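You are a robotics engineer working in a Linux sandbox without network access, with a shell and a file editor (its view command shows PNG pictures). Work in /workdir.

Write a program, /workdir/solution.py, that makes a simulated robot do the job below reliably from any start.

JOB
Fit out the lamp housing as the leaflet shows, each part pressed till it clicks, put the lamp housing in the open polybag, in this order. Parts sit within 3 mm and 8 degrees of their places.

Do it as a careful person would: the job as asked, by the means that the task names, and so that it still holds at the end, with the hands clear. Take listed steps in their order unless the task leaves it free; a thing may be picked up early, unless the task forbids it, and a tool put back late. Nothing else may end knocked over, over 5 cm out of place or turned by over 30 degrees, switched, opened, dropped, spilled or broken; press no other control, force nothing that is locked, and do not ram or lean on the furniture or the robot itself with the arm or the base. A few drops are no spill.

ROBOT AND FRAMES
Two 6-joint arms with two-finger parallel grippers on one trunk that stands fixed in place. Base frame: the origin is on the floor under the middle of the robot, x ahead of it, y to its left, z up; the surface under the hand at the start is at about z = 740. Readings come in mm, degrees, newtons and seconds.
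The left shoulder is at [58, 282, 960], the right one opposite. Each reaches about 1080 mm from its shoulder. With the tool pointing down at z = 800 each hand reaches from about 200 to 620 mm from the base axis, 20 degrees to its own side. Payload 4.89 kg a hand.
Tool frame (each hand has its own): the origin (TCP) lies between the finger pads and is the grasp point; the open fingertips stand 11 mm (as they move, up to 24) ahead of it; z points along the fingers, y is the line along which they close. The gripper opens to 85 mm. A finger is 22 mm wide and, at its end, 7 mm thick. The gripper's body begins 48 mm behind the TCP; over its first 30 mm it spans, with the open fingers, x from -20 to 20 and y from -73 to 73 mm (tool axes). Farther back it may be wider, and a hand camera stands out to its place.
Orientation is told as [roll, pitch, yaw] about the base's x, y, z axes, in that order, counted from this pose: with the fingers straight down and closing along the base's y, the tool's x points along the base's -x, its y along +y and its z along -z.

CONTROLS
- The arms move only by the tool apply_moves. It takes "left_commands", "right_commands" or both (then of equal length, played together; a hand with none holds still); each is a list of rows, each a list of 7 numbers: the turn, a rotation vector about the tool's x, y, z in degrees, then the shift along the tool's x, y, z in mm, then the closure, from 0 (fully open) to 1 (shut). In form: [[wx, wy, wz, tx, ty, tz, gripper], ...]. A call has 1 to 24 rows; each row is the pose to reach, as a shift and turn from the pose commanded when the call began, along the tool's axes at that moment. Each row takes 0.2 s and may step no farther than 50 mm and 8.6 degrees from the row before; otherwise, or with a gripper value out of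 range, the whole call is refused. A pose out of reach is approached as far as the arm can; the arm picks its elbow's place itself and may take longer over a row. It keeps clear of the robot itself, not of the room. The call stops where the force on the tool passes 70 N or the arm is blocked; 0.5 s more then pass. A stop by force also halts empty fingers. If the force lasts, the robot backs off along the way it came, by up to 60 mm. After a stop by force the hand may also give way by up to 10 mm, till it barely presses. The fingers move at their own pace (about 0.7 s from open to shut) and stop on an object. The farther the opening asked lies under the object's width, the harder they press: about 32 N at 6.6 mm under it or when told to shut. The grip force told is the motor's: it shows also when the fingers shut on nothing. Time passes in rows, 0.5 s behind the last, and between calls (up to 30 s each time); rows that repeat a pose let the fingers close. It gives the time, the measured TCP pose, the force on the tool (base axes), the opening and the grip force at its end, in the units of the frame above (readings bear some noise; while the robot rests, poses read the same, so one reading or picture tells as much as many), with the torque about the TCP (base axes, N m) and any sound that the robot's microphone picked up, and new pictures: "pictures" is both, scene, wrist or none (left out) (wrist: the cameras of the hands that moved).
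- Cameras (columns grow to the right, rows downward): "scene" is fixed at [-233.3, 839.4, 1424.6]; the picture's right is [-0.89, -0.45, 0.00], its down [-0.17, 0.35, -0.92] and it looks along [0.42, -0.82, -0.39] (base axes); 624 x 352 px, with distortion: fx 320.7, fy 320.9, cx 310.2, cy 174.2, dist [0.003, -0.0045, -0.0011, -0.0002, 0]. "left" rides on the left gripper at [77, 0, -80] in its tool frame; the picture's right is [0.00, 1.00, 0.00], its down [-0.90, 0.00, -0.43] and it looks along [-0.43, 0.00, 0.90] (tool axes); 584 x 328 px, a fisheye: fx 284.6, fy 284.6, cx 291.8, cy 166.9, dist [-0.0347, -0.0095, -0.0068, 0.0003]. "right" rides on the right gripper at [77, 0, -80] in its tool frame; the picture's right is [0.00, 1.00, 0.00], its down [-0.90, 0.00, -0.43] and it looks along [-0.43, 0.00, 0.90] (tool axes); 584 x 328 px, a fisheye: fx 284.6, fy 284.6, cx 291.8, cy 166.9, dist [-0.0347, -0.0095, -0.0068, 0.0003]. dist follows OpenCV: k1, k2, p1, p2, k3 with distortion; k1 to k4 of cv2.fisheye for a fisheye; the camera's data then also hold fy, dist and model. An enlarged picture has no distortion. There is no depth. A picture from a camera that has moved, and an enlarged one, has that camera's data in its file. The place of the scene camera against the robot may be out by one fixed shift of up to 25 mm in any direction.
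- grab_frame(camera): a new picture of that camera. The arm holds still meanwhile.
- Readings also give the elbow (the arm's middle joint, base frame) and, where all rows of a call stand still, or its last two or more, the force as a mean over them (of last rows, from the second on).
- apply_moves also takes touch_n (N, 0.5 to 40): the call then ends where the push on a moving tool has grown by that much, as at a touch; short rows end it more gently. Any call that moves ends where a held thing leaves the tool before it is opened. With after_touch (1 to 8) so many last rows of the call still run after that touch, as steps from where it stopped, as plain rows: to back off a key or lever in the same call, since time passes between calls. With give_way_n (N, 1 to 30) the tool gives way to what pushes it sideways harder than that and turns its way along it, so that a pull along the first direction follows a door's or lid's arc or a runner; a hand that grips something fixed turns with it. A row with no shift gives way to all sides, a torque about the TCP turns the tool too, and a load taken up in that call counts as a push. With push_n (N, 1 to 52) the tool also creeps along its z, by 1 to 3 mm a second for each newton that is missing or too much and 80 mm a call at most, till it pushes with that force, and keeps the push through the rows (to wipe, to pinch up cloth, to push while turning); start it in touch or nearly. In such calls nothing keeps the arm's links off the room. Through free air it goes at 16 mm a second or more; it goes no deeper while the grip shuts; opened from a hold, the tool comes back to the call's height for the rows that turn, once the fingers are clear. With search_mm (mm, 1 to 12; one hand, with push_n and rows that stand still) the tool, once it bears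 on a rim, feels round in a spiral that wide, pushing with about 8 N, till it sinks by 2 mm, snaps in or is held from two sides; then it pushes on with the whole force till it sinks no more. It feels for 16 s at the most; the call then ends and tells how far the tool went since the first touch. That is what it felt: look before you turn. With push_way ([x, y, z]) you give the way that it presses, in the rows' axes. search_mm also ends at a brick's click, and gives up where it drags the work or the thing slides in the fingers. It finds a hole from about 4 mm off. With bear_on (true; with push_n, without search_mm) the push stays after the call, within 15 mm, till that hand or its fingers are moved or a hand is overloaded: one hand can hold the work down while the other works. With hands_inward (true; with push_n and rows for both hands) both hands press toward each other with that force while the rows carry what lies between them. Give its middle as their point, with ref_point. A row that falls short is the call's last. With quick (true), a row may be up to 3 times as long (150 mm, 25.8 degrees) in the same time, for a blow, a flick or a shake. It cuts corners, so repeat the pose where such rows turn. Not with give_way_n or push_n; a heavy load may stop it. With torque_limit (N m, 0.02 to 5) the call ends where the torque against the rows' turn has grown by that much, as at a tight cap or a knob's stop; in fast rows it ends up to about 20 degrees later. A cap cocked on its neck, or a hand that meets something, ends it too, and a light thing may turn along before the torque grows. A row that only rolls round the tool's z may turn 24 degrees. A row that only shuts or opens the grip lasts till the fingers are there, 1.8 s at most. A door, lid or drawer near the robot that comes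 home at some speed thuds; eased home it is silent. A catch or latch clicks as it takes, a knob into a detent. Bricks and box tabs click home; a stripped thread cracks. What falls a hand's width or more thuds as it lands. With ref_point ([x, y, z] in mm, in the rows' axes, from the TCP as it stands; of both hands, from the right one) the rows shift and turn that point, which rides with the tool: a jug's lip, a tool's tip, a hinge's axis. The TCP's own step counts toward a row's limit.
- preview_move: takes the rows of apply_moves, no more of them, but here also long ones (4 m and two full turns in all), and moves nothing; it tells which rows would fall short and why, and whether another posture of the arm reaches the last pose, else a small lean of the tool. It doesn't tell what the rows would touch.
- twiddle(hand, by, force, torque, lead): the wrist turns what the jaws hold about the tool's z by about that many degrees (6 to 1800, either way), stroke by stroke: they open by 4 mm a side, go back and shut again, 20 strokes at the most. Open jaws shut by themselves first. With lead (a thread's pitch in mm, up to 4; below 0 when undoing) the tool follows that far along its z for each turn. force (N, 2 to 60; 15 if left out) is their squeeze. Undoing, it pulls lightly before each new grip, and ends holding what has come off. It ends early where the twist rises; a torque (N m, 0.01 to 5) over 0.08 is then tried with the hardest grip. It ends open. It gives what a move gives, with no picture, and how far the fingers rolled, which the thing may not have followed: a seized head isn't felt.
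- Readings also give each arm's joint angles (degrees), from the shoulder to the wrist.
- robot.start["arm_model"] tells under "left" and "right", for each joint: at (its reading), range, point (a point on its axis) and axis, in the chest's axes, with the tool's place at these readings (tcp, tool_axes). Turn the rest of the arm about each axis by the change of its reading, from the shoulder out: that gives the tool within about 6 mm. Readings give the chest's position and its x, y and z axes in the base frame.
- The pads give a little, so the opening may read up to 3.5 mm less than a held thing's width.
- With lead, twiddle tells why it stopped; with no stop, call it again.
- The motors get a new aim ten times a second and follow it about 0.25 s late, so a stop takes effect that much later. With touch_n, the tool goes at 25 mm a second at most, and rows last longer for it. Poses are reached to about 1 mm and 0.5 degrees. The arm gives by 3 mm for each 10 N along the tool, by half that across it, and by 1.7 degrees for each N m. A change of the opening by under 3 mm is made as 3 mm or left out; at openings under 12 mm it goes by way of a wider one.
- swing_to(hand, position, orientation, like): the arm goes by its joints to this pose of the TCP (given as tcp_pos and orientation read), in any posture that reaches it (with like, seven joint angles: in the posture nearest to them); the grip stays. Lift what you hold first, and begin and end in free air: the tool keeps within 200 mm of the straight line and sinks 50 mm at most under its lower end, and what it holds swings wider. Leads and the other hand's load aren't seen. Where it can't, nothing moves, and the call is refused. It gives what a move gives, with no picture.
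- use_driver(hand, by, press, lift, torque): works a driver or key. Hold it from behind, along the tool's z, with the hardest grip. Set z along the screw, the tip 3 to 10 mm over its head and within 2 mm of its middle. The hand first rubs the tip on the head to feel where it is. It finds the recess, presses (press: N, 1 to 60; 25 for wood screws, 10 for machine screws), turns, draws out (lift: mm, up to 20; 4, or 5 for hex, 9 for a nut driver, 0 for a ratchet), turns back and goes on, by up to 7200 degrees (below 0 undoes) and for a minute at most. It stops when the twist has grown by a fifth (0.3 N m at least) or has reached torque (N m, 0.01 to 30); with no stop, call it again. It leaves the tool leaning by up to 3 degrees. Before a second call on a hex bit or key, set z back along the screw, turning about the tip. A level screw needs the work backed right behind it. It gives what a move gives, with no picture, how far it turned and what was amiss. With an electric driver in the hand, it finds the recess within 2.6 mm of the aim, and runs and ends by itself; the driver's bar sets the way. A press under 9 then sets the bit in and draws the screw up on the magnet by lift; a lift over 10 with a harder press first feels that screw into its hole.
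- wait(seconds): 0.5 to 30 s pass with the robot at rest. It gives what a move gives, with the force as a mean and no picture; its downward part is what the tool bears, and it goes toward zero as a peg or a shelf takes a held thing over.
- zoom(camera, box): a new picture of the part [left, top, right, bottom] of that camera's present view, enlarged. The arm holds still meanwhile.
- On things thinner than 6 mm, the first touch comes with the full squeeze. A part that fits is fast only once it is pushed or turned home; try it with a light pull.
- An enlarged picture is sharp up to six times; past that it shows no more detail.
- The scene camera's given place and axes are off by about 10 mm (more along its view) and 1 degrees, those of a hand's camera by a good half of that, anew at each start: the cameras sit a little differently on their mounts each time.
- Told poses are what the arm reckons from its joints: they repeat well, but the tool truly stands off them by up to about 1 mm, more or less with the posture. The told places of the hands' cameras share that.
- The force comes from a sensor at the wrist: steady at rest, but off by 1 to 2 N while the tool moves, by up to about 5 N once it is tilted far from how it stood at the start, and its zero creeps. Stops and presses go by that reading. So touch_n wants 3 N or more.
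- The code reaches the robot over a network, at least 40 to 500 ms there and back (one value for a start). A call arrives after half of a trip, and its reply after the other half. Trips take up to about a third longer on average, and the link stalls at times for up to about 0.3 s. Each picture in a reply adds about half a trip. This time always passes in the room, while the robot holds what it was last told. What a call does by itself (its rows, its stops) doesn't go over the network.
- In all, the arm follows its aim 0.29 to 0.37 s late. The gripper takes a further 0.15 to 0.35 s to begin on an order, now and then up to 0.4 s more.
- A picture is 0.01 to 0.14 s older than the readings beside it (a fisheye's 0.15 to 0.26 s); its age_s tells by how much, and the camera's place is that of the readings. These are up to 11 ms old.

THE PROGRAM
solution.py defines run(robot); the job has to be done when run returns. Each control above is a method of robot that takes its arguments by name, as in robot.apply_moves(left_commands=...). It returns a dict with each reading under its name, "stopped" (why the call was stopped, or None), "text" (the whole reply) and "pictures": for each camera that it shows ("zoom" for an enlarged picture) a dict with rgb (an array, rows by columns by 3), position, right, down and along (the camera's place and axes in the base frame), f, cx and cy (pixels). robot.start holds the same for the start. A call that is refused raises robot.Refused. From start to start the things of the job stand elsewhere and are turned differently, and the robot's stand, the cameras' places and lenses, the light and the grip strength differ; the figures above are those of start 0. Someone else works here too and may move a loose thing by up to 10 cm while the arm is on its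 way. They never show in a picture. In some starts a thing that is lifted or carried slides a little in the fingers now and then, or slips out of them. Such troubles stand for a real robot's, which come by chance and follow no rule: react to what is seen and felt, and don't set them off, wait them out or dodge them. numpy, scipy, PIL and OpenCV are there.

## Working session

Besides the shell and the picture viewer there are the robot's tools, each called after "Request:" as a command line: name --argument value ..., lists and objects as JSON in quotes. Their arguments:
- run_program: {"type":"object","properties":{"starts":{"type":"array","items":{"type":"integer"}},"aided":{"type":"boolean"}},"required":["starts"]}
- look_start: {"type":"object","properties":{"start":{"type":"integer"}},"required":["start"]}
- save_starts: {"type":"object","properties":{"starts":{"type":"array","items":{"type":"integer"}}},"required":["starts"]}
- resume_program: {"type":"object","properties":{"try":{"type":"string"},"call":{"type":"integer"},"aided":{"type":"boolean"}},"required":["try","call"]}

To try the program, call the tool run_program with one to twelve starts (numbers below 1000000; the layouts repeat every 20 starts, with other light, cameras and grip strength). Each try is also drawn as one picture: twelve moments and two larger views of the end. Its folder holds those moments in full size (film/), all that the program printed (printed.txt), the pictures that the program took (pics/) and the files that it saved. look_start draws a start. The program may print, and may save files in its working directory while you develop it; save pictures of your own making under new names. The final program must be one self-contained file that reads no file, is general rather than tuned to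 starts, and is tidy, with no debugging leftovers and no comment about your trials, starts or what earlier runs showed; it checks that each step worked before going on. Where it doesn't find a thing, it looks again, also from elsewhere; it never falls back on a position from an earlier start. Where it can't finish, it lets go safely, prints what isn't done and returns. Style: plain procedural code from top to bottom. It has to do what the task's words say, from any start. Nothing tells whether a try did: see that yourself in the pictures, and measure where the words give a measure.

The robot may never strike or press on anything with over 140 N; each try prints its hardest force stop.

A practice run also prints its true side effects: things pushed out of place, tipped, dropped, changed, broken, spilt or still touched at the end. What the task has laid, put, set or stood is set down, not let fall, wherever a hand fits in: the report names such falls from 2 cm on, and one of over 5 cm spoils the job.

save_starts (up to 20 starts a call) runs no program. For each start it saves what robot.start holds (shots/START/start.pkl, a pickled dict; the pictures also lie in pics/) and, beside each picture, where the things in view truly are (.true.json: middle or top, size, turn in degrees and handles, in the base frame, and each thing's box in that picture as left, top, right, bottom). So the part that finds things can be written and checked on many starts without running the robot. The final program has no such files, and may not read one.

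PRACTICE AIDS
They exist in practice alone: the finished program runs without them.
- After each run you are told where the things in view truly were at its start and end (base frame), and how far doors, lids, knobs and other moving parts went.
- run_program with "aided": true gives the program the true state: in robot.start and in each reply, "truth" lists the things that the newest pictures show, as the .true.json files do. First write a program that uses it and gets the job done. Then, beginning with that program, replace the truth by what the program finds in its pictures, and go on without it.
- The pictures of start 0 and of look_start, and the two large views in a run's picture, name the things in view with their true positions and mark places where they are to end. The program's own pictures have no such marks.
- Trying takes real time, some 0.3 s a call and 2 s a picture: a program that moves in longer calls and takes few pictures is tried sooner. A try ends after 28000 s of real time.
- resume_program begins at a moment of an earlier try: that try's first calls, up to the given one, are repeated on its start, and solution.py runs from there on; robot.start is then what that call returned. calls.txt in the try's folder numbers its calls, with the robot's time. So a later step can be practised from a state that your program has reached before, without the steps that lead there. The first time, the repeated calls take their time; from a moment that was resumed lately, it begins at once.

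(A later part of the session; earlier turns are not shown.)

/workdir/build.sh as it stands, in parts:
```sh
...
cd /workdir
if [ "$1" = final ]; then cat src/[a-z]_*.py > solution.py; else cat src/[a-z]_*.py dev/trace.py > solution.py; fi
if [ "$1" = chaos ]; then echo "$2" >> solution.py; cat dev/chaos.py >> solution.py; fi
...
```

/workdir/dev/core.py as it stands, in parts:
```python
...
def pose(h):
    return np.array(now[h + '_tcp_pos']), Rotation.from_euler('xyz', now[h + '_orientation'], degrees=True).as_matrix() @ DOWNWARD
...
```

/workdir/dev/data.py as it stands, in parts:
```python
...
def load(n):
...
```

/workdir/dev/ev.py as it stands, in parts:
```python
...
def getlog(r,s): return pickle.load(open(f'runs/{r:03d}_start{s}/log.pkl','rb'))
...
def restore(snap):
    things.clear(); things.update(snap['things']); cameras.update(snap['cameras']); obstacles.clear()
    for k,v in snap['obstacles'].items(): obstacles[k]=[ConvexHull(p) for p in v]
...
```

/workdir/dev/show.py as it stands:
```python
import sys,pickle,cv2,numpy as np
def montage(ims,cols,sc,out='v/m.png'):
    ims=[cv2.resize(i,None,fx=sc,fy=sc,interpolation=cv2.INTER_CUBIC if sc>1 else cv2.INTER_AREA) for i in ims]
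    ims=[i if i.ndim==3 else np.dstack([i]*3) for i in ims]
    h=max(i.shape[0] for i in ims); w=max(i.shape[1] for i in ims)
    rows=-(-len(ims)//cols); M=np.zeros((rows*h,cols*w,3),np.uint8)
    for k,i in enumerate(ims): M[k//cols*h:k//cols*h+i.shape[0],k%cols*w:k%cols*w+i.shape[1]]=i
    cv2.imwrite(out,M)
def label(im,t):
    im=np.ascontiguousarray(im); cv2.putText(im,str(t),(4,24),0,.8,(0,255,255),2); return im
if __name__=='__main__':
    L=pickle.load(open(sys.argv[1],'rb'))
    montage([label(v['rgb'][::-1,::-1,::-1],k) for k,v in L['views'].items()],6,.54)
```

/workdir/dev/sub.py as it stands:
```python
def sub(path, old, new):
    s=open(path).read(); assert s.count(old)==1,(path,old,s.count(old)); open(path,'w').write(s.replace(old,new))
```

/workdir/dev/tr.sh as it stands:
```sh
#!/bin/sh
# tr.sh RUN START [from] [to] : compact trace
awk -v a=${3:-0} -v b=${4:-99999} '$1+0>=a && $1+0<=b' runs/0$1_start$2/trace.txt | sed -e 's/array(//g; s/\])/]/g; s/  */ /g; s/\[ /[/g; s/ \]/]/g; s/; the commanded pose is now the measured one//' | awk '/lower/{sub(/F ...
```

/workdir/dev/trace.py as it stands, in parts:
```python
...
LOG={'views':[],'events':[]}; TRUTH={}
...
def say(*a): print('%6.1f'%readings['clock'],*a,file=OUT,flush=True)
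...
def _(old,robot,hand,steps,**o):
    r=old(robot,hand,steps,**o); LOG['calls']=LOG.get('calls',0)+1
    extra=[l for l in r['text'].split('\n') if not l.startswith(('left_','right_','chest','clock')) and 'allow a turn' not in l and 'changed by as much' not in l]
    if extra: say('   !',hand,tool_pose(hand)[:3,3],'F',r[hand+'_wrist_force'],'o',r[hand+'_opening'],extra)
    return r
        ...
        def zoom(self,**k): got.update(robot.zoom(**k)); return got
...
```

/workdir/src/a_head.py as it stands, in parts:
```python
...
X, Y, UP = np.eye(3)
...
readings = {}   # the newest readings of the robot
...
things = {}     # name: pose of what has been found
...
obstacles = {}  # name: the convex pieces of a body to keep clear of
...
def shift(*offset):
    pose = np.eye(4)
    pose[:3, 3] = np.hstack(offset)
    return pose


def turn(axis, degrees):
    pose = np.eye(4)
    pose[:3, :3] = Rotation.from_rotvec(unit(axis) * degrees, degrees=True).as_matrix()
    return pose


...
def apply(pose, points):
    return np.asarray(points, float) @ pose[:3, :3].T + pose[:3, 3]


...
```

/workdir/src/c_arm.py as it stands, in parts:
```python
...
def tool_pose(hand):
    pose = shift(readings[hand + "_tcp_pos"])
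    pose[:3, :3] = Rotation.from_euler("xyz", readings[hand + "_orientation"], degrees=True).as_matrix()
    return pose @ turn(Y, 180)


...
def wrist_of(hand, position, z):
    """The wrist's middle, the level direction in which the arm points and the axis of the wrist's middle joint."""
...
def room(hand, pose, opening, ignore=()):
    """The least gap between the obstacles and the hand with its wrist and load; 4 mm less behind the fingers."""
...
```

Request:
run_program --starts '[0,1,2,5,6,7]' --aided true

```text
start 0: the program ran to its end; ended at 1325 s after 648 calls; force stops 0; side effects: none; picture: runs/025_start0/film.png
truly, at the start (base frame, mm): spring clip middle [637.0, 334.0, 747.0], turned -128.0 degrees; spring clip middle [560.0, 12.0, 747.0], turned -160.0 degrees; cable grommet middle [842.0, 173.0, 749.0], turned -3.0 degrees; terminal block middle [537.0, 101.0, 748.0], turned 16.0 degrees; terminal cover middle [748.0, 328.0, 751.0], turned 179.0 degrees; lamp driver middle [784.0, 206.0, 751.0], turned -82.0 degrees; lamp housing middle [712.0, 0.0, 802.0], turned -90.0 degrees; open polybag middle [712.0, -290.0, 779.0]
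truly, at the end (base frame, mm): spring clip middle [711.0, -363.0, 765.0], turned -88.0 degrees; spring clip middle [710.0, -209.0, 765.0], turned 90.0 degrees; cable grommet middle [710.0, -286.0, 783.0], turned -7.0 degrees; terminal block middle [676.0, -286.0, 789.0], turned 90.0 degrees; terminal cover middle [676.0, -286.0, 792.0], turned -90.0 degrees; lamp driver middle [743.0, -286.0, 792.0], turned -90.0 degrees; lamp housing middle [710.0, -286.0, 772.0], turned -90.0 degrees; open polybag middle [712.0, -290.0, 778.0]

start 1: the program ran to its end; ended at 1728 s after 717 calls; force stops 0; side effects: none; picture: runs/025_start1/film.png
truly, at the start (base frame, mm): spring clip middle [902.0, 322.0, 747.0], turned 16.0 degrees; spring clip middle [632.0, 4.0, 747.0], turned -157.0 degrees; terminal block middle [833.0, 240.0, 748.0], turned 48.0 degrees; terminal cover middle [871.0, 53.0, 751.0], turned -121.0 degrees; lamp driver middle [939.0, 137.0, 751.0], turned 124.0 degrees; lamp housing middle [762.0, -100.0, 802.0], turned -90.0 degrees; open polybag middle [762.0, -390.0, 779.0]
truly, at the end (base frame, mm): spring clip middle [762.0, -309.0, 765.0], turned 89.0 degrees; spring clip middle [762.0, -463.0, 765.0], turned -90.0 degrees; cable grommet middle [762.0, -386.0, 783.0], turned -84.0 degrees; terminal block middle [728.0, -386.0, 789.0], turned 90.0 degrees; terminal cover middle [728.0, -386.0, 792.0], turned -90.0 degrees; lamp driver middle [795.0, -386.0, 792.0], turned -90.0 degrees; lamp housing middle [762.0, -386.0, 772.0], turned -90.0 degrees; open polybag middle [762.0, -390.0, 778.0]

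start 2: the program ran to its end; ended at 3011 s after 1366 calls; force stops 0; side effects: none; picture: runs/025_start2/film.png
truly, at the start (base frame, mm): spring clip middle [614.0, 205.0, 747.0], turned -99.0 degrees; spring clip middle [461.0, 227.0, 747.0], turned -113.0 degrees; cable grommet middle [682.0, 386.0, 749.0], turned 147.0 degrees; terminal block middle [479.0, 98.0, 748.0], turned 4.0 degrees; terminal cover middle [573.0, 473.0, 751.0], turned 172.0 degrees; lamp driver middle [689.0, 229.0, 751.0], turned -91.0 degrees; lamp housing middle [612.0, 50.0, 802.0], turned -90.0 degrees; open polybag middle [612.0, -240.0, 779.0]
truly, at the end (base frame, mm): spring clip middle [612.0, -25.0, 794.0], turned -90.0 degrees; spring clip middle [613.0, 129.0, 794.0], turned 90.0 degrees; cable grommet middle [746.0, -45.0, 749.0], turned 61.0 degrees; terminal block middle [479.0, 98.0, 748.0], turned 4.0 degrees; terminal cover middle [573.0, 473.0, 751.0], turned 172.0 degrees; lamp driver middle [689.0, 229.0, 751.0], turned -91.0 degrees; lamp housing middle [612.0, 52.0, 802.0], turned -91.0 degrees; open polybag middle [612.0, -240.0, 779.0]
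Not done: fitting the grommet, block, cover, driver, and bagging the housing.

start 5: the program ran to its end; ended at 2169 s after 1137 calls; force stops 0; side effects: none; picture: runs/025_start5/film.png
truly, at the start (base frame, mm): spring clip middle [387.0, 367.0, 747.0], turned 2.0 degrees; spring clip middle [793.0, 390.0, 747.0], turned 36.0 degrees; cable grommet middle [658.0, 229.0, 749.0], turned 75.0 degrees; terminal block middle [659.0, 425.0, 748.0], turned 8.0 degrees; terminal cover middle [601.0, 290.0, 751.0], turned -168.0 degrees; lamp driver middle [408.0, 113.0, 751.0], turned -30.0 degrees; lamp housing middle [562.0, 100.0, 802.0], turned -90.0 degrees; open polybag middle [562.0, -190.0, 779.0]; leaflet middle [813.0, 69.0, 873.0], turned -96.0 degrees
truly, at the end (base frame, mm): spring clip middle [564.0, 176.0, 794.0], turned 89.0 degrees; spring clip middle [564.0, 22.0, 794.0], turned -89.0 degrees; cable grommet middle [671.0, 231.0, 749.0], turned 2.0 degrees; terminal block middle [659.0, 425.0, 748.0], turned 8.0 degrees; terminal cover middle [601.0, 290.0, 751.0], turned -168.0 degrees; lamp driver middle [408.0, 113.0, 751.0], turned -30.0 degrees; lamp housing middle [564.0, 99.0, 802.0], turned -90.0 degrees; open polybag middle [562.0, -190.0, 779.0]
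Not done: fitting the grommet, block, cover, driver, and bagging the housing.

start 6: the program ran to its end; ended at 1001 s after 511 calls; force stops 0; side effects: none; picture: runs/025_start6/film.png
truly, at the start (base frame, mm): spring clip middle [876.0, 76.0, 747.0], turned -75.0 degrees; spring clip middle [766.0, 134.0, 747.0], turned -88.0 degrees; cable grommet middle [531.0, 83.0, 749.0], turned -95.0 degrees; terminal block middle [757.0, 91.0, 748.0], turned 8.0 degrees; terminal cover middle [707.0, 327.0, 751.0], turned 157.0 degrees; lamp driver middle [557.0, 6.0, 751.0], turned -55.0 degrees; lamp housing middle [712.0, -50.0, 802.0], turned -90.0 degrees; open polybag middle [712.0, -340.0, 779.0]
truly, at the end (base frame, mm): spring clip middle [715.0, -126.0, 794.0], turned -90.0 degrees; spring clip middle [714.0, 29.0, 794.0], turned 90.0 degrees; cable grommet middle [754.0, -43.0, 819.0], turned 28.0 degrees; terminal block middle [757.0, 91.0, 748.0], turned 8.0 degrees; terminal cover middle [707.0, 327.0, 751.0], turned 157.0 degrees; lamp driver middle [557.0, 6.0, 751.0], turned -55.0 degrees; lamp housing middle [714.0, -49.0, 802.0], turned -90.0 degrees; open polybag middle [712.0, -340.0, 779.0]
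Not done: fitting the grommet, block, cover, driver, and bagging the housing.

start 7: the program ran to its end; ended at 1418 s after 714 calls; force stops 0; side effects: none; picture: runs/025_start7/film.png
truly, at the start (base frame, mm): spring clip middle [677.0, 436.0, 747.0], turned -104.0 degrees; spring clip middle [781.0, 193.0, 747.0], turned 69.0 degrees; cable grommet middle [769.0, 236.0, 749.0], turned 3.0 degrees; terminal block middle [584.0, 34.0, 748.0], turned -179.0 degrees; terminal cover middle [747.0, 372.0, 751.0], turned 93.0 degrees; lamp driver middle [837.0, 92.0, 751.0], turned 91.0 degrees; lamp housing middle [712.0, 50.0, 802.0], turned -90.0 degrees; open polybag middle [712.0, -240.0, 779.0]
truly, at the end (base frame, mm): spring clip middle [714.0, -313.0, 765.0], turned -90.0 degrees; spring clip middle [713.0, -159.0, 765.0], turned 90.0 degrees; cable grommet middle [713.0, -236.0, 783.0], turned -43.0 degrees; terminal block middle [679.0, -236.0, 789.0], turned 90.0 degrees; terminal cover middle [679.0, -236.0, 792.0], turned -90.0 degrees; lamp driver middle [746.0, -236.0, 792.0], turned -90.0 degrees; lamp housing middle [713.0, -236.0, 772.0], turned -90.0 degrees; open polybag middle [712.0, -240.0, 778.0]
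```

```bash
cd /workdir && cat > dev/br.sh <<'EOF'
#!/bin/sh
# brief trace: br.sh RUN START from to
sh dev/tr.sh $1 $2 ${3:-0} ${4:-99999} | grep -v -E "^ *[0-9.]* (take o|housing True|press |! .*snap)" | sed -e 's/ call [0-9]*//; s/views \[\([0-9]*\),[^]]*\]/v\1/; s/open +10 //; s/pose //; s/plan //' | cut -c1-${W:-120}
EOF
sh dev/br.sh 25 2 480 1100; echo; sh dev/br.sh 25 5 400 900; echo;  sh dev/br.sh 25 6 480 760
```

```text
 506.3 grommet left 0.94 ([682.8, 386.2, 749.3], [0., 0., 100.], 1) v52
 506.3 left cost 0.0 close x tilt 0 SEAT 0
 537.4 CHAOS drop grommet [682.3 386.3 854.]
 537.4 SEAT FAILED
 559.3 grommet left 0.95 ([684. , 346.1, 745.], [-1., 1., 100.], 1) v57
 559.3 left cost 0.0 close x tilt 1 SEAT 0
 [-0.1 0.2 2.3] 4N
 622.4 PRESS FAILED [0.5 -0.1 -1.8] F [0.7, -0.1, 15.5]
 624.8 SEAT FAILED
 [0.4 -0. -8.] 
 663.2 grommet right 0.96 ([595.9, 254.7, 745.], [3., 3., 100.], 8) v63
 663.2 right cost 0.1 close x tilt 2 SEAT 0
 [0. 0.2 2.5] 10N
 726.1 PRESS FAILED [0.6 0.3 -1.9] F [-0.8, 0.7, 16.6]
 728.4 SEAT FAILED
 [-0.2 -0.3 -7.4] F [-0.1, 0.2, 0.7] free
 767.9 grommet right 0.95 ([748.3, -44.9, 744.8], [8., 3., 100.], -3) v69
 767.9 right cost 0.3 close x tilt 5 SEAT 0
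 [-0.1 0.1 2.7] 4N
 837.4 PRESS FAILED [0.5 0.4 -2.3] F [-0.9, -2.2, 14.8]
 839.6 SEAT FAILED
 [0.1 -0.1 -8.3] F [-0.3, -0.4, 0.4] free
 885.3 grommet left 0.95 ([747.3, -46. , 745.1], [1., -4., 100.], 1) v75
 885.3 left cost 0.8 close x tilt 2 SEAT 0
 [0.1 -0.1 3.2] 4N [1.3 -0.3 3.1] 4N
 963.2 PRESS FAILED [1.7 -0.7 -0.9] F [-0.1, 0.1, 16.2]
 965.5 SEAT FAILED
 [0.4 -0.2 -7.3] 
 999.3 grommet left 0.95 ([622.2, 305.6, 745.], [1., 3., 100.], 2) v81
 999.3 left cost 0.1 close x tilt 2 SEAT 0
 [0.4 -0.3 2.6] 5N
1062.0 PRESS FAILED [1.1 -0.2 -1.] F [-0.1, 0.5, 13.5]
1064.2 SEAT FAILED
 [0.3 -0.3 -7.4] F [0.5, -0.5, 1.7] free

 401.6 grommet left 0.95 ([658. , 228.2, 749.3], [-0., 0., 100.], -7) v51
 401.6 left cost 0.0 close x tilt 0 SEAT 0
 425.0 ! left [658.5 227.6 866.2] F [0.9, 0.3, 0.5] o 85.2 ['heard: thud']
 427.1 CHAOS drop grommet [658.5 227.6 866.2]
 427.1 SEAT FAILED
 472.6 grommet left 0.91 ([641.6, 38.4, 745.], [-10., 9., 99.], -6) v59
 472.6 left cost 18.9 close x tilt 8 roll 0 to [672. 230.] next left
 [0. 0.1 -3.2] 
 529.7 grommet left 0.96 ([672.2, 230. , 744.6], [3., 2., 100.], -2) v64
 529.7 left cost 0.0 close x tilt 2 SEAT 0
 [0.1 -0.1 2.] 5N
 576.3 PRESS FAILED [1.1 -0. -2.1] F [0.3, -0.9, 13.7]
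 578.2 SEAT FAILED
 [-0.6 -0. -7.8] F [0.6, 0.2, -0.1] free
 611.0 grommet right 0.94 ([670.8, 231.4, 744.2], [8., 9., 99.], -6) v70
 611.0 right cost 0.1 close x tilt 7 SEAT 0
 [0.4 0.1 2.2] 8N
 662.2 PRESS FAILED [0.9 0.6 -2.4] F [-0.7, -2.5, 17.4]
 664.1 SEAT FAILED
 [0.1 0.2 -7.4] F [0.6, -0.4, 0.6] free
 696.4 grommet left 0.95 ([672.2, 228.5, 744.4], [3., 2., 100.], -6) v76
 696.4 left cost 0.0 close x tilt 2 SEAT 0
 [-0.2 -0.2 1.9] 7N
 740.7 PRESS FAILED [0.5 -0.1 -1.7] F [-1.7, -1.7, 11.0]
 742.6 SEAT FAILED
 [0.3 0.1 -8.1] 
 778.5 grommet right 0.94 ([670.8, 232.1, 744.4], [8., 9., 99.], -5) v82
 778.5 right cost 0.2 close x tilt 7 SEAT 0
 [0.4 -0.1 2.2] 5N
 844.3 PRESS FAILED [1.4 0.7 -2.5] F [-0.1, -1.7, 14.6]
 846.2 SEAT FAILED
 [-0.1 -0.1 -8.3] F [0.9, 0.3, 1.7] free
 881.1 grommet left 0.96 ([672.7, 229.4, 744.8], [3., 1., 100.], 2) v89
 881.1 left cost 0.2 close x tilt 2 SEAT 0

 481.7 ! left [398.2 460.6 1140.3] F [0.2, -0.1, 0.7] o 32.0 ['hardest press of base, trunk or arm so far: 77 N', 'stops
 485.9 ! right [562.2 106.9 945.1] F [-0.2, -0.1, -0.4] o 22.4 ['hardest press of base, trunk or arm so far: 77 N', 'sto
 488.4 ! right [574.3 97.4 834.2] F [0.3, 0.4, 0.8] o 22.4 ['hardest press of base, trunk or arm so far: 77 N', 'stops s
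 491.8 ! right [520.1 72.9 828.9] F [0.0, -0.1, -0.1] o 22.4 ['hardest press of base, trunk or arm so far: 77 N', 'stops
 496.5 ! right [532.7 55.2 828.1] F [-0.3, -0.2, -0.1] o 22.4 ['hardest press of base, trunk or arm so far: 77 N', 'stop
 496.5 grommet right 0.90 ([531.2, 67.4, 749.3], [-0., -0., 100.], -10) v61
 496.5 right cost 0.0 close x tilt 0 SEAT 0
 498.9 ! right [532.7 55.2 828.1] F [-0.1, 0.0, -0.2] o 27.7 ['hardest press of base, trunk or arm so far: 77 N', 'stops
 504.6 ! right [530.7 66.9 812.2] F [-0.2, -0.4, 1.2] o 27.7 ['hardest press of base, trunk or arm so far: 77 N', 'stops
 505.5 ! right [530.8 66.9 812.3] F [-0.2, -0.6, 1.0] o 27.7 ['hardest press of base, trunk or arm so far: 77 N', 'stops
 508.8 ! right [531.5 67.4 786.4] F [-0.1, -0.5, 0.4] o 27.7 ['hardest press of base, trunk or arm so far: 77 N', 'stops
 510.8 ! right [530.7 67.3 775.7] F [0.0, 0.2, 0.6] o 27.7 ['hardest press of base, trunk or arm so far: 77 N', 'stops s
 512.1 ! right [531.6 67.7 772.6] F [-0.1, -0.4, 0.9] o 27.7 ['hardest press of base, trunk or arm so far: 77 N', 'stops
 513.8 ! right [531.6 67.7 772.6] F [0.1, 0.0, 0.8] o 17.5 ['hardest press of base, trunk or arm so far: 77 N', 'stops s
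 515.8 ! right [530.7 67.4 815.5] F [0.2, -0.1, 0.1] o 17.5 ['hardest press of base, trunk or arm so far: 77 N', 'stops 
 521.9 ! right [731. -49.5 891.4] F [-0.1, -0.2, 0.3] o 17.5 ['hardest press of base, trunk or arm so far: 77 N', 'stops
 523.2 ! right [752.2 -49.5 891.] F [-0.6, -0.4, -0.3] o 17.5 ['hardest press of base, trunk or arm so far: 77 N', 'stop
 525.1 ! right [712.3 -49. 876.2] F [0.2, -0.1, 0.6] o 17.5 ['hardest press of base, trunk or arm so far: 77 N', 'stops 
 527.1 ! right [712.2 -49.2 851.2] F [0.2, -0.3, 0.8] o 17.5 ['hardest press of base, trunk or arm so far: 77 N', 'stops
 528.4 ! right [712.2 -49.2 849.1] F [0.0, 0.1, 1.0] o 17.5 ['hardest press of base, trunk or arm so far: 77 N', 'stops 
 529.8 ! right [712.3 -49.2 847.4] F [-0.4, -0.1, 1.1] o 17.5 ['hardest press of base, trunk or arm so far: 77 N', 'stop
 531.1 ! right [712.4 -49.2 845.] F [0.1, -0.3, 0.6] o 17.5 ['hardest press of base, trunk or arm so far: 77 N', 'stops 
 532.4 ! right [711.3 -49.8 843.1] F [-0.1, 0.0, 0.7] o 17.5 ['hardest press of base, trunk or arm so far: 77 N', 'stops
 533.8 ! right [711.7 -49.2 842.1] F [-1.2, -0.3, 3.1] o 17.5 ['hardest press of base, trunk or arm so far: 77 N', 'stop
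 535.1 ! right [712.6 -48.8 841.8] F [-3.6, -1.0, 7.8] o 17.5 ['hardest press of base, trunk or arm so far: 77 N', 'stop
 [0.5 0.5 5.7] 7N
 536.7 ! right [713.3 -49.6 847.6] F [0.5, -0.7, 0.1] o 17.5 ['hardest press of base, trunk or arm so far: 77 N', 'stops
 538.0 ! right [713.3 -49.6 848.6] F [-0.1, -0.3, 0.4] o 17.5 ['hardest press of base, trunk or arm so far: 77 N', 'stop
 539.4 ! right [712.8 -48.8 847.8] F [0.1, -0.7, 0.2] o 17.5 ['hardest press of base, trunk or arm so far: 77 N', 'stops
 540.7 ! right [713.5 -49.5 844.8] F [-0.3, 0.5, 0.5] o 17.5 ['hardest press of base, trunk or arm so far: 77 N', 'stops
 542.0 ! right [713.4 -49.5 843.1] F [-0.6, 0.3, 0.4] o 17.5 ['hardest press of base, trunk or arm so far: 77 N', 'stops
 543.4 ! right [712.3 -49.4 841.8] F [-0.1, 0.0, 0.8] o 17.5 ['hardest press of base, trunk or arm so far: 77 N', 'stops
 544.7 ! right [712.9 -48.7 841.6] F [-2.6, -1.7, 6.5] o 17.5 ['hardest press of base, trunk or arm so far: 77 N', 'stop
 [0.8 0.6 5.5] 6N
 546.3 ! right [710.9 -49.6 848.] F [0.8, -0.4, 0.1] o 17.5 ['hardest press of base, trunk or arm so far: 77 N', 'stops 
 547.6 ! right [711.8 -49.1 849.2] F [0.0, -0.4, 0.2] o 17.5 ['hardest press of base, trunk or arm so far: 77 N', 'stops
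 548.9 ! right [710.9 -49.5 847.1] F [-0.3, -0.2, 0.5] o 17.5 ['hardest press of base, trunk or arm so far: 77 N', 'stop
 550.3 ! right [710.7 -49.7 845.1] F [0.3, 0.1, 0.7] o 17.5 ['hardest press of base, trunk or arm so far: 77 N', 'stops 
 551.6 ! right [712. -49.1 843.] F [0.0, 0.2, 1.0] o 17.5 ['hardest press of base, trunk or arm so far: 77 N', 'stops so
 553.0 ! right [711.1 -49.5 842.] F [0.9, 0.2, 3.6] o 17.5 ['hardest press of base, trunk or arm so far: 77 N', 'stops s
 [-1. -0.2 5.9] 4N
 554.5 ! right [711.5 -48.2 850.3] F [-0.3, 0.1, 0.2] o 17.5 ['hardest press of base, trunk or arm so far: 77 N', 'stops
 555.9 ! right [712.4 -47.8 849.1] F [0.2, 0.2, 0.1] o 17.5 ['hardest press of base, trunk or arm so far: 77 N', 'stops 
 557.2 ! right [711.4 -48.1 847.3] F [0.6, 0.3, 0.0] o 17.5 ['hardest press of base, trunk or arm so far: 77 N', 'stops 
 558.6 ! right [712.7 -48.7 845.1] F [0.2, -0.1, -0.1] o 17.5 ['hardest press of base, trunk or arm so far: 77 N', 'stop
 559.9 ! right [711.4 -48.4 843.3] F [0.0, 0.0, 0.6] o 17.5 ['hardest press of base, trunk or arm so far: 77 N', 'stops 
 561.2 ! right [712.6 -48.1 841.7] F [0.1, -0.5, 1.3] o 17.5 ['hardest press of base, trunk or arm so far: 77 N', 'stops
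 562.6 ! right [712.3 -48.3 841.5] F [-0.6, -1.0, 6.3] o 17.5 ['hardest press of base, trunk or arm so far: 77 N', 'stop
 [0.2 1. 5.4] 6N
 564.1 ! right [712.3 -50.4 848.3] F [0.0, -0.2, -0.8] o 17.5 ['hardest press of base, trunk or arm so far: 77 N', 'stop
 565.5 ! right [712. -50.5 849.] F [-0.2, -0.1, -0.3] o 17.5 ['hardest press of base, trunk or arm so far: 77 N', 'stops
 566.8 ! right [712.2 -50.3 847.1] F [-0.1, 0.0, 0.1] o 17.5 ['hardest press of base, trunk or arm so far: 77 N', 'stops
 568.1 ! right [712.2 -50.5 845.] F [0.0, 0.0, 0.3] o 17.5 ['hardest press of base, trunk or arm so far: 77 N', 'stops s
 569.5 ! right [711.9 -49.3 843.2] F [-0.3, -0.5, 0.7] o 17.5 ['hardest press of base, trunk or arm so far: 77 N', 'stop
 570.8 ! right [712. -50.3 841.8] F [-0.3, 0.1, 3.3] o 17.5 ['hardest press of base, trunk or arm so far: 77 N', 'stops 
 [-0.1 -1. 5.7] 4N
 572.3 ! right [711.5 -48.8 851.1] F [-0.2, 0.2, -0.3] o 17.5 ['hardest press of base, trunk or arm so far: 77 N', 'stop
 573.7 ! right [712.3 -48.4 849.1] F [0.0, -0.3, 0.3] o 17.5 ['hardest press of base, trunk or arm so far: 77 N', 'stops
 575.0 ! right [712.4 -48.6 847.] F [-0.1, -0.3, 0.4] o 17.5 ['hardest press of base, trunk or arm so far: 77 N', 'stops
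 576.3 ! right [712.6 -48.6 845.3] F [-0.2, -0.3, -0.1] o 17.5 ['hardest press of base, trunk or arm so far: 77 N', 'sto
 577.7 ! right [710.9 -47.9 842.7] F [0.3, 0.5, 0.0] o 17.5 ['hardest press of base, trunk or arm so far: 77 N', 'stops 
 579.1 ! right [712.4 -48.2 841.6] F [0.4, -0.8, 1.7] o 17.5 ['hardest press of base, trunk or arm so far: 77 N', 'stops
 580.4 ! right [712.6 -48.2 841.6] F [-1.2, -1.8, 6.3] o 17.5 ['hardest press of base, trunk or arm so far: 77 N', 'stop
 [0.5 1.1 5.5] 7N
 581.5 ! right [712.6 -48.3 841.6] F [-2.5, -2.2, 8.3] o 17.5 ['hardest press of base, trunk or arm so far: 77 N', 'stop
 582.8 ! right [712.5 -48.3 841.5] F [-3.4, -2.6, 12.4] o 17.5 ['hardest press of base, trunk or arm so far: 77 N', 'sto
 584.0 ! right [712.5 -48.4 841.5] F [-3.8, -3.1, 14.1] o 17.5 ['hardest press of base, trunk or arm so far: 77 N', 'sto
 585.1 ! right [712.5 -48.4 841.4] F [-4.5, -3.5, 16.1] o 17.5 ['hardest press of base, trunk or arm so far: 77 N', 'sto
 586.2 ! right [712.5 -48.7 841.1] F [-5.4, -4.1, 19.7] o 17.5 ['hardest press of base, trunk or arm so far: 77 N', 'sto
 587.4 ! right [712.5 -48.9 841.] F [-6.1, -3.9, 22.3] o 17.5 ['hardest press of base, trunk or arm so far: 77 N', 'stop
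 588.5 ! right [712.5 -48.8 840.9] F [-5.9, -6.1, 24.1] o 17.5 ['hardest press of base, trunk or arm so far: 77 N', 'sto
 589.6 ! right [712.9 -48.8 839.7] F [-6.6, -4.0, 26.2] o 17.5 ['hardest press of base, trunk or arm so far: 77 N', 'sto
 590.8 ! right [713. -48.7 839.3] F [-6.7, -6.1, 27.2] o 17.5 ['hardest press of base, trunk or arm so far: 77 N', 'stop
 591.9 ! right [712.9 -48.5 838.8] F [-7.2, -6.5, 29.1] o 17.5 ['hardest press of base, trunk or arm so far: 77 N', 'sto
 593.0 ! right [712.9 -48.7 838.] F [-7.4, -6.6, 30.8] o 17.5 ['hardest press of base, trunk or arm so far: 77 N', 'stop
 594.2 ! right [713.2 -48.6 837.6] F [-7.8, -7.0, 32.8] o 17.5 ['hardest press of base, trunk or arm so far: 77 N', 'sto
 595.3 ! right [713.1 -48.6 836.8] F [-5.2, -6.1, 34.8] o 17.5 ['hardest press of base, trunk or arm so far: 77 N', 'sto
 596.5 ! right [713.2 -48.6 836.8] F [-0.4, -3.7, 15.9] o 17.5 ['hardest press of base, trunk or arm so far: 77 N', 'sto
 596.5 PRESS FAILED [1.1 0.7 0.7] F [-0.4, -3.7, 15.9]
 598.4 ! right [712.6 -48.5 879.2] F [-0.3, -0.6, -0.7] o 17.5 ['hardest press of base, trunk or arm so far: 77 N', 'sto
 598.4 SEAT FAILED
 602.7 ! right [721.6 154.8 813.] F [0.1, 0.1, 0.2] o 17.5 ['hardest press of base, trunk or arm so far: 77 N', 'stops s
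 606.0 ! right [721.5 154.9 784.7] F [0.0, -0.7, 0.1] o 17.5 ['hardest press of base, trunk or arm so far: 77 N', 'stops
 608.5 ! right [721.7 154.9 768.3] F [0.0, 0.2, 1.1] o 17.5 ['hardest press of base, trunk or arm so far: 77 N', 'stops 
 [0.1 0.1 -4.3] 
 610.1 ! right [721.7 154.9 768.4] F [-0.4, 0.2, 0.5] o 31.7 ['hardest press of base, trunk or arm so far: 77 N', 'stops
 611.9 ! right [721.4 154.9 808.4] F [-0.1, -0.3, 0.2] o 31.7 ['hardest press of base, trunk or arm so far: 77 N', 'stop
 616.5 ! right [399.6 -460.6 1139.7] F [-0.4, 0.3, -0.1] o 31.7 ['hardest press of base, trunk or arm so far: 77 N', 'st
 620.2 ! left [766.2 145.5 948.8] F [0.0, 0.4, -0.5] o 32.0 ['hardest press of base, trunk or arm so far: 77 N', 'stops 
 622.6 ! left [774.8 145.6 836.9] F [-0.4, 0.0, 0.7] o 32.0 ['hardest press of base, trunk or arm so far: 77 N', 'stops 
 625.9 ! left [717.7 165.8 831.7] F [0.4, 0.3, 0.5] o 32.0 ['hardest press of base, trunk or arm so far: 77 N', 'stops s
 630.6 ! left [715.2 149.6 831.1] F [-0.3, -0.1, 0.0] o 32.0 ['hardest press of base, trunk or arm so far: 77 N', 'stops
 630.6 grommet left 0.92 ([721.5, 155.2, 749.3], [-0., -0., 100.], 0) v67
 630.6 left cost 0.0 close x tilt 0 SEAT 0
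 633.0 ! left [715.2 149.6 831.1] F [0.0, 0.0, -0.1] o 28.1 ['hardest press of base, trunk or arm so far: 77 N', 'stops 
 638.5 ! left [721.8 154.6 814.] F [-0.2, 0.2, 0.3] o 28.1 ['hardest press of base, trunk or arm so far: 77 N', 'stops s
 640.1 ! left [721.6 155.3 812.7] F [-0.2, -0.7, 0.0] o 28.1 ['hardest press of base, trunk or arm so far: 77 N', 'stops
 643.4 ! left [721.5 155. 786.6] F [0.1, 0.0, 0.6] o 28.1 ['hardest press of base, trunk or arm so far: 77 N', 'stops so
 645.4 ! left [721.8 154.9 775.3] F [-0.3, -0.3, 0.1] o 28.1 ['hardest press of base, trunk or arm so far: 77 N', 'stops
 646.7 ! left [721.5 155.7 772.7] F [-0.4, -0.4, 0.3] o 28.1 ['hardest press of base, trunk or arm so far: 77 N', 'stops
 648.2 ! left [721.6 155.9 774.1] F [-1.3, 0.5, 3.3] o 14.9 ['hardest press of base, trunk or arm so far: 77 N', 'stops 
 650.2 ! left [721.2 154.6 814.4] F [-0.5, -0.3, -0.2] o 13.9 ['hardest press of base, trunk or arm so far: 77 N', 'stop
 656.2 ! left [751.1 -49.4 890.5] F [-0.6, 0.1, -0.3] o 13.9 ['hardest press of base, trunk or arm so far: 77 N', 'stops
 657.1 ! left [751.1 -49.3 890.5] F [-0.1, 0.1, 0.1] o 13.9 ['hardest press of base, trunk or arm so far: 77 N', 'stops 
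 657.1 SEAT FAILED
 659.0 ! left [751.1 -49.3 890.5] F [-0.3, 0.2, -0.3] o 32.0 ['hardest press of base, trunk or arm so far: 77 N', 'stops
 660.7 ! left [750.9 -49.3 930.8] F [-0.4, 0.1, 0.2] o 32.0 ['hardest press of base, trunk or arm so far: 77 N', 'stops 
 664.8 ! left [397.5 459.5 1139.9] F [0.1, 0.1, 0.7] o 32.0 ['hardest press of base, trunk or arm so far: 77 N', 'stops 
 669.0 ! right [789.2 -36.7 944.7] F [0.6, 0.3, 0.0] o 31.7 ['hardest press of base, trunk or arm so far: 77 N', 'stops 
 673.4 ! right [399.9 -460.8 1139.8] F [0.2, 0.3, 0.2] o 31.7 ['hardest press of base, trunk or arm so far: 77 N', 'stop
 676.2 ! left [648.7 460.9 956.9] F [-0.8, 0.0, 0.3] o 32.0 ['hardest press of base, trunk or arm so far: 77 N', 'stops 
 680.1 ! left [858.1 84.6 954.] F [-0.6, 0.5, 0.5] o 32.0 ['hardest press of base, trunk or arm so far: 77 N', 'stops so
 684.6 ! left [399.5 461. 1139.4] F [-0.5, 0.1, 0.1] o 32.0 ['hardest press of base, trunk or arm so far: 77 N', 'stops 
 687.8 ! right [756.4 -343.3 1075.3] F [-0.5, -0.2, -0.2] o 31.7 ['hardest press of base, trunk or arm so far: 77 N', 's
 690.5 ! right [777.4 -93.3 1068.2] F [-0.1, -1.4, -0.3] o 31.7 ['hardest press of base, trunk or arm so far: 77 N', 'st
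 693.0 ! right [589.8 -79.7 1078.9] F [-0.5, -0.1, 0.3] o 31.7 ['hardest press of base, trunk or arm so far: 77 N', 'sto
 696.1 ! right [399.3 -460.6 1139.7] F [0.0, 0.2, 0.4] o 31.7 ['hardest press of base, trunk or arm so far: 77 N', 'stop
 699.5 ! left [627.8 98.1 1053.4] F [-0.6, -0.2, -0.3] o 32.0 ['hardest press of base, trunk or arm so far: 77 N', 'stop
 701.8 ! left [790.2 110.5 1042.] F [-0.9, -0.1, 0.2] o 32.0 ['hardest press of base, trunk or arm so far: 77 N', 'stops
 704.5 ! left [789.3 346.7 1041.8] F [-0.6, -0.2, -0.3] o 32.0 ['hardest press of base, trunk or arm so far: 77 N', 'sto
 706.8 ! left [629. 350.7 1051.7] F [-0.8, 0.1, 0.1] o 32.0 ['hardest press of base, trunk or arm so far: 77 N', 'stops 
 709.1 ! left [400.1 461.9 1139.3] F [-0.3, 0.3, -0.2] o 32.0 ['hardest press of base, trunk or arm so far: 77 N', 'stop
 712.9 ! right [592.2 -68.3 854.7] F [-0.9, 0.2, 0.4] o 31.7 ['hardest press of base, trunk or arm so far: 77 N', 'stops
 718.5 ! right [832. -93.3 846.4] F [0.1, -0.3, 0.4] o 31.7 ['hardest press of base, trunk or arm so far: 77 N', 'stops 
 725.2 ! right [754.3 -327.2 1076.7] F [0.1, 0.2, -0.5] o 31.7 ['hardest press of base, trunk or arm so far: 77 N', 'sto
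 727.8 ! right [785.8 -110.5 1067.9] F [-0.2, -0.4, -0.3] o 31.7 ['hardest press of base, trunk or arm so far: 77 N', 's
 730.3 ! right [588.8 -81.3 1078.3] F [0.4, -0.6, 0.0] o 31.7 ['hardest press of base, trunk or arm so far: 77 N', 'stop
 733.4 ! right [399.3 -460.9 1139.3] F [0.1, -0.4, -0.1] o 31.7 ['hardest press of base, trunk or arm so far: 77 N', 'st
 736.8 ! left [629.6 101.9 1050.3] F [-0.3, -0.3, 0.0] o 32.0 ['hardest press of base, trunk or arm so far: 77 N', 'stop
 739.0 ! left [790.1 95.3 1042.6] F [-0.3, -0.4, -0.1] o 32.0 ['hardest press of base, trunk or arm so far: 77 N', 'stop
 741.7 ! left [793.4 332.8 1043.] F [-0.8, 0.1, -0.2] o 32.0 ['hardest press of base, trunk or arm so far: 77 N', 'stops
 744.0 ! left [628.1 353.2 1050.9] F [-0.1, -0.7, -0.2] o 32.0 ['hardest press of base, trunk or arm so far: 77 N', 'sto
 746.3 ! left [399.6 462.2 1139.7] F [-0.6, 0.1, -0.5] o 32.0 ['hardest press of base, trunk or arm so far: 77 N', 'stop
 750.1 ! right [593.3 -68.5 854.2] F [-0.7, -0.4, 0.2] o 31.7 ['hardest press of base, trunk or arm so far: 77 N', 'stop
 755.9 ! right [832.6 -94.1 847.7] F [0.1, -0.3, 0.0] o 31.7 ['hardest press of base, trunk or arm so far: 77 N', 'stops
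```

```bash
cd /workdir && python3 - <<'EOF'
import sys; sys.path.insert(0,'dev')
from sub import sub
sub('dev/trace.py',"    if extra: say(","    rep=[l for l in extra if 'so far' in l]\n    if rep==LOG.get('rep'): extra=[l for l in extra if l not in rep]\n    LOG['rep']=rep\n    if extra: say(")
EOF
sed -i 's/^awk -v a/grep -v "so far" runs\/0$1_start$2\/trace.txt | awk -v a/; s/ runs\/0$1_start$2\/trace.txt | sed/ | sed/' dev/tr.sh; cat dev/tr.sh | cut -c1-150
grep -l "hardest" runs/02[45]*/trace.txt; grep -B6 -A1 -m1 hardest runs/025_start6/trace.txt | cut -c1-330; python3 dev/ev.py 25:2:57,63 25:6:61,67 25:5:59,64
```

```text
#!/bin/sh
# tr.sh RUN START [from] [to] : compact trace
grep -v "so far" runs/0$1_start$2/trace.txt | awk -v a=${3:-0} -v b=${4:-99999} '$1+0>=a && $1+0<=b' | sed -e 's/array(//g; s/\])/]/g; s/  */ /g; s/\[
runs/025_start6/trace.txt
 180.7 take o 13.5 grip N 27.9 missed [ 0.   0.  -0.1] call 90
 189.0 CHAOS drop clip [721.  233.  859.9]
 189.0 SEAT FAILED
 211.5 pose clip right 0.95 (array([685.9, 284.3, 743.3]), array([-19.,  -0., -98.]), 44) views [34, 35, 36] call 105
 211.5 plan right cost 5.7 close y tilt 34 open +10 roll 108 to [822. 155.] next left
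 228.5 take o 13.5 grip N 27.8 missed [ 0.5  0.  -0.3] call 113
 240.6    ! right [799.8 158.6 772. ] F [-1.6, 0.3, -2.4] o 13.5 ['the right forearm leant on something, up to 77 N', 'hardest press of base, trunk or arm so far: 77 N', 'stops so far: 1', 'stopped in row 9 (right hand): the arm was blocked (forearm on something outside); the commanded pose is now the measured one']
 240.6    lower [ 3.4 -3.2  2.6] F [-1.6, 0.3, -2.4] touch
```

View /workdir/v/m.png

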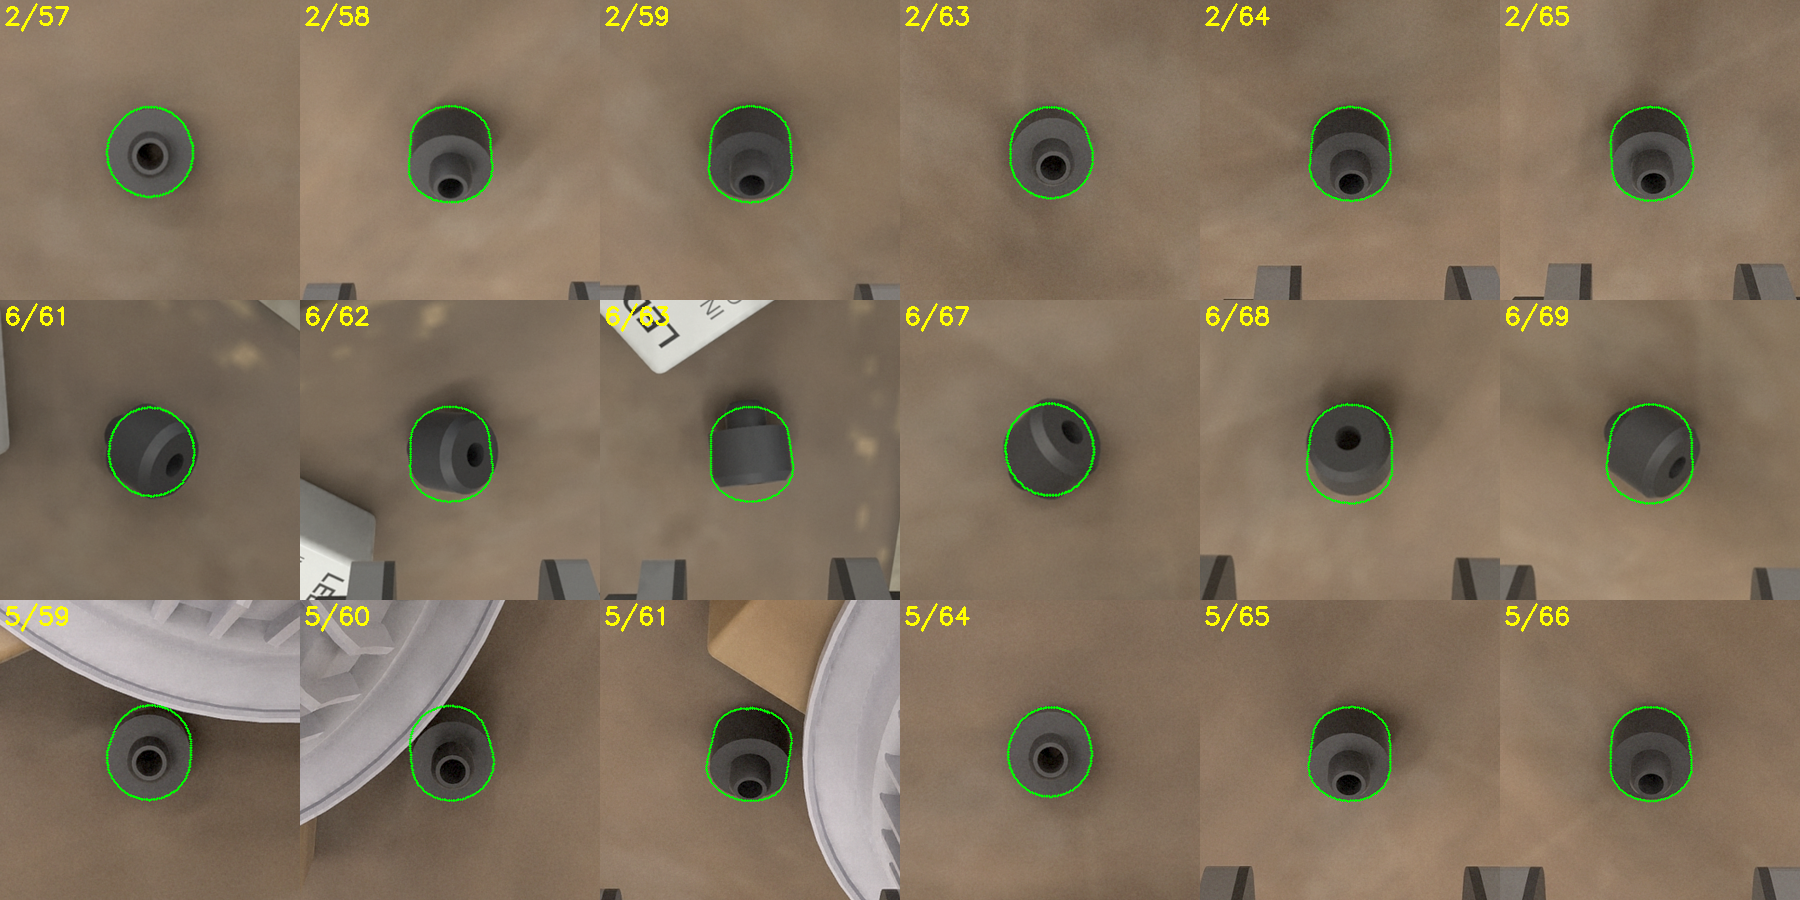

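```bash
cd /workdir && grep -n -E " 2(3[5-9]|4[0-2])\.[0-9] s" runs/025_start6/calls.txt; head -1 runs/025_start6/trace.txt | cut -c1-250; cat > solution.py <<'EOF'
import cv2
def run(robot):
    r=robot.start
    for k in r:
        if k.startswith('right'): print(k,r[k])
    p=robot.zoom(camera='scene',box=[150,60,480,300])['pictures']['zoom']['rgb']; cv2.imwrite('z.png',p[...,::-1])
EOF
```

```text
115:115 237.6 s apply_moves
116:116 240.6 s apply_moves
117:117 242.2 s apply_moves
  77.2 survey True {'housing': ([712.0, -50.0], 0), 'leaflet': ([956.0, -55.0], -5), 'bag': ([717.0, -337.0], -1), 'rack': ([609.0, 190.0], 0)} [('clip', [876.0, 78.0]), ('clip', [765.0, 135.0]), ('block', [756.0, 94.0]), ('cover', [707.0, 328.0]), (
```

Request:
resume_program --try "025_start6" --call 116

```text
start 6: the program ran to its end; ended at 241 s after 1 calls; force stops 0; side effects: bag clip is still touched; picture: runs/026_start6/film.png
truly, at the start (base frame, mm): spring clip middle [876.0, 76.0, 747.0], turned -75.0 degrees; spring clip middle [766.0, 134.0, 747.0], turned -88.0 degrees; cable grommet middle [531.0, 83.0, 749.0], turned -95.0 degrees; terminal block middle [757.0, 91.0, 748.0], turned 8.0 degrees; terminal cover middle [707.0, 327.0, 751.0], turned 157.0 degrees; lamp driver middle [557.0, 6.0, 751.0], turned -55.0 degrees; lamp housing middle [712.0, -50.0, 802.0], turned -90.0 degrees; open polybag middle [712.0, -340.0, 779.0]
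truly, at the end (base frame, mm): spring clip middle [876.0, 76.0, 747.0], turned -75.0 degrees; spring clip middle [825.0, 148.0, 765.0], turned -15.0 degrees; cable grommet middle [531.0, 83.0, 749.0], turned -95.0 degrees; terminal block middle [757.0, 91.0, 748.0], turned 8.0 degrees; terminal cover middle [707.0, 327.0, 751.0], turned 157.0 degrees; lamp driver middle [557.0, 6.0, 751.0], turned -55.0 degrees; lamp housing middle [712.0, -50.0, 802.0], turned -90.0 degrees; open polybag middle [712.0, -340.0, 779.0]; leaflet middle [1051.0, -65.0, 873.0], turned -95.0 degrees
right_tcp_pos [799.7, 158.2, 771.9]
right_orientation [-0.5, 63.2, 163.7]
right_wrist_force [-1.6, 0.3, -2.4]
right_torque [-0.1, -0.33, 0.06]
right_opening 13.5
right_finger_force 27.7
right_joint angles [40.8, 81.9, 0.0, 40.8, 170.3, 138.2, -145.5]
right_elbow [373.9, -139.1, 1020.1]
right joints allow a turn about the tool's z of [320.0, -30.0]
```

```bash
cd /workdir && ls runs | tail -2; ls runs/026_start6
```

```text
025_start7
026_start6
calls.txt
film
film.png
pics
printed.txt
solution.py
z.png
```

View /workdir/runs/026_start6/z.png

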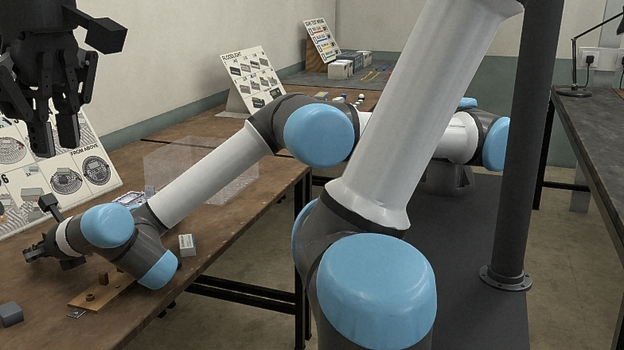

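```bash
cd /workdir && python3 - <<'EOF'
import pickle,glob,numpy as np
f=sorted(glob.glob('shots/*/start.pkl'))[0]; s=pickle.load(open(f,'rb')); print(f)
import pprint; pprint.pprint(s['arm_model']['right'],width=200,compact=True); print(s['right_elbow'],s['right_joint angles'])
EOF
```

```text
shots/0/start.pkl
{'at': [11.28, 1.66, 0.0, 84.61, 86.26, 90.0, 11.29],
 'axis': [[0.0, 0.0, 1.0], [-0.1957, 0.9807, 0.0], [0.0, 0.0, 0.0], [-0.1957, 0.9807, 0.0], [0.1957, -0.9807, 0.0], [-0.9807, -0.1957, 0.0002], [-0.0002, 0.0, -1.0]],
 'point': [[60.0, -420.0, 0.0], [33.0, -284.7, 0.0], [33.0, -284.7, 0.0], [70.7, -410.7, 424.8], [454.3, -334.2, 450.3], [429.5, -209.6, 450.3], [527.5, -190.1, 350.3]],
 'range': [[-170.0, 170.0], [-95.0, 112.0], [0.0, 0.0], [2.0, 164.0], [-66.0, 273.0], [-170.0, 170.0], [-175.0, 175.0]],
 'slides': [False, False, False, False, False, False, False],
 'tcp': [527.5, -190.1, 208.3],
 'tool_axes': [[-1.0, 0.0001, 0.0002], [0.0001, 1.0, 0.0], [-0.0002, 0.0, -1.0]]}
[71.1, -411.0, 1384.9] [11.3, 1.7, 0.0, 84.6, 86.3, 90.0, 11.3]
```

```bash
cd /workdir && cat > dev/t21.py <<'EOF'
from ev import *
s=pickle.load(open('shots/0/start.pkl','rb')); M=s['arm_model']['right']
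def fk(q):
    T=shift(0,0,960); pts=[]
    for a,ax,p,at in zip(q,M['axis'],M['point'],M['at']):
        pts.append((apply(T,p),T[:3,:3]@ax))
        if norm(ax)>0: T=T@shift(p)@turn(ax,a-at)@shift(-np.array(p))
    return pts,apply(T,M['tcp'])
pts,tcp=fk([40.8, 81.9, 0.0, 40.8, 170.3, 138.2, -145.5])
for p,a in pts: print(p,a)
print(tcp)
readings.update(right_tcp_pos=[799.7,158.2,771.9],right_orientation=[-0.5,63.2,163.7]); pose=tool_pose('right')
wrist,ahead,link=wrist_of('right',pose[:3,3],pose[:3,2]); print(wrist,ahead,link,wrist-100*link,wrist-100*link-127*np.cross(UP,ahead))
L=getlog(25,6); restore([e for e in L['events'] if e[2][0]==34][0][-1])
print(things['housing'][:3,3],things['rack'][:3,3],room('right',pose,14))
for n in obstacles:
    line=np.linspace(pts[3][0],pts[4][0],20); 
    g=min((line@h.equations[:,:3].T+h.equations[:,3]).max(1).min() for h in obstacles[n]); print(n,round(g))
EOF
python3 dev/t21.py
```

```text
[  60. -420.  960.] [0. 0. 1.]
[ -30.16 -315.57  960.  ] [-0.65  0.76  0.  ]
[ -30.16 -315.57  960.  ] [0. 0. 0.]
[ 373.88 -139.73 1019.88] [-0.65  0.76  0.  ]
[623.59  75.79 808.11] [ 0.65 -0.76 -0.  ]
[540.6  171.98 808.16] [-0.51 -0.44 -0.74]
[677.57 191.72 837.05] [ 0.86 -0.24 -0.45]
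[799.64 157.27 773.2 ]
[591.79 216.8  881.01] [0.76 0.65 0.  ] [0.51 0.44 0.74] [540.66 172.6  807.31] [623.71  76.52 807.31]
[711.68 -50.26 809.8 ] [609.22 190.05 740.  ] 1.3082789446154948
table 68
housing 38
leaflet 346
bag 151
rack 59
part 0 214
part 1 500
part 2 117
part 3 246
part 4 175
part 5 58
part 6 72
```

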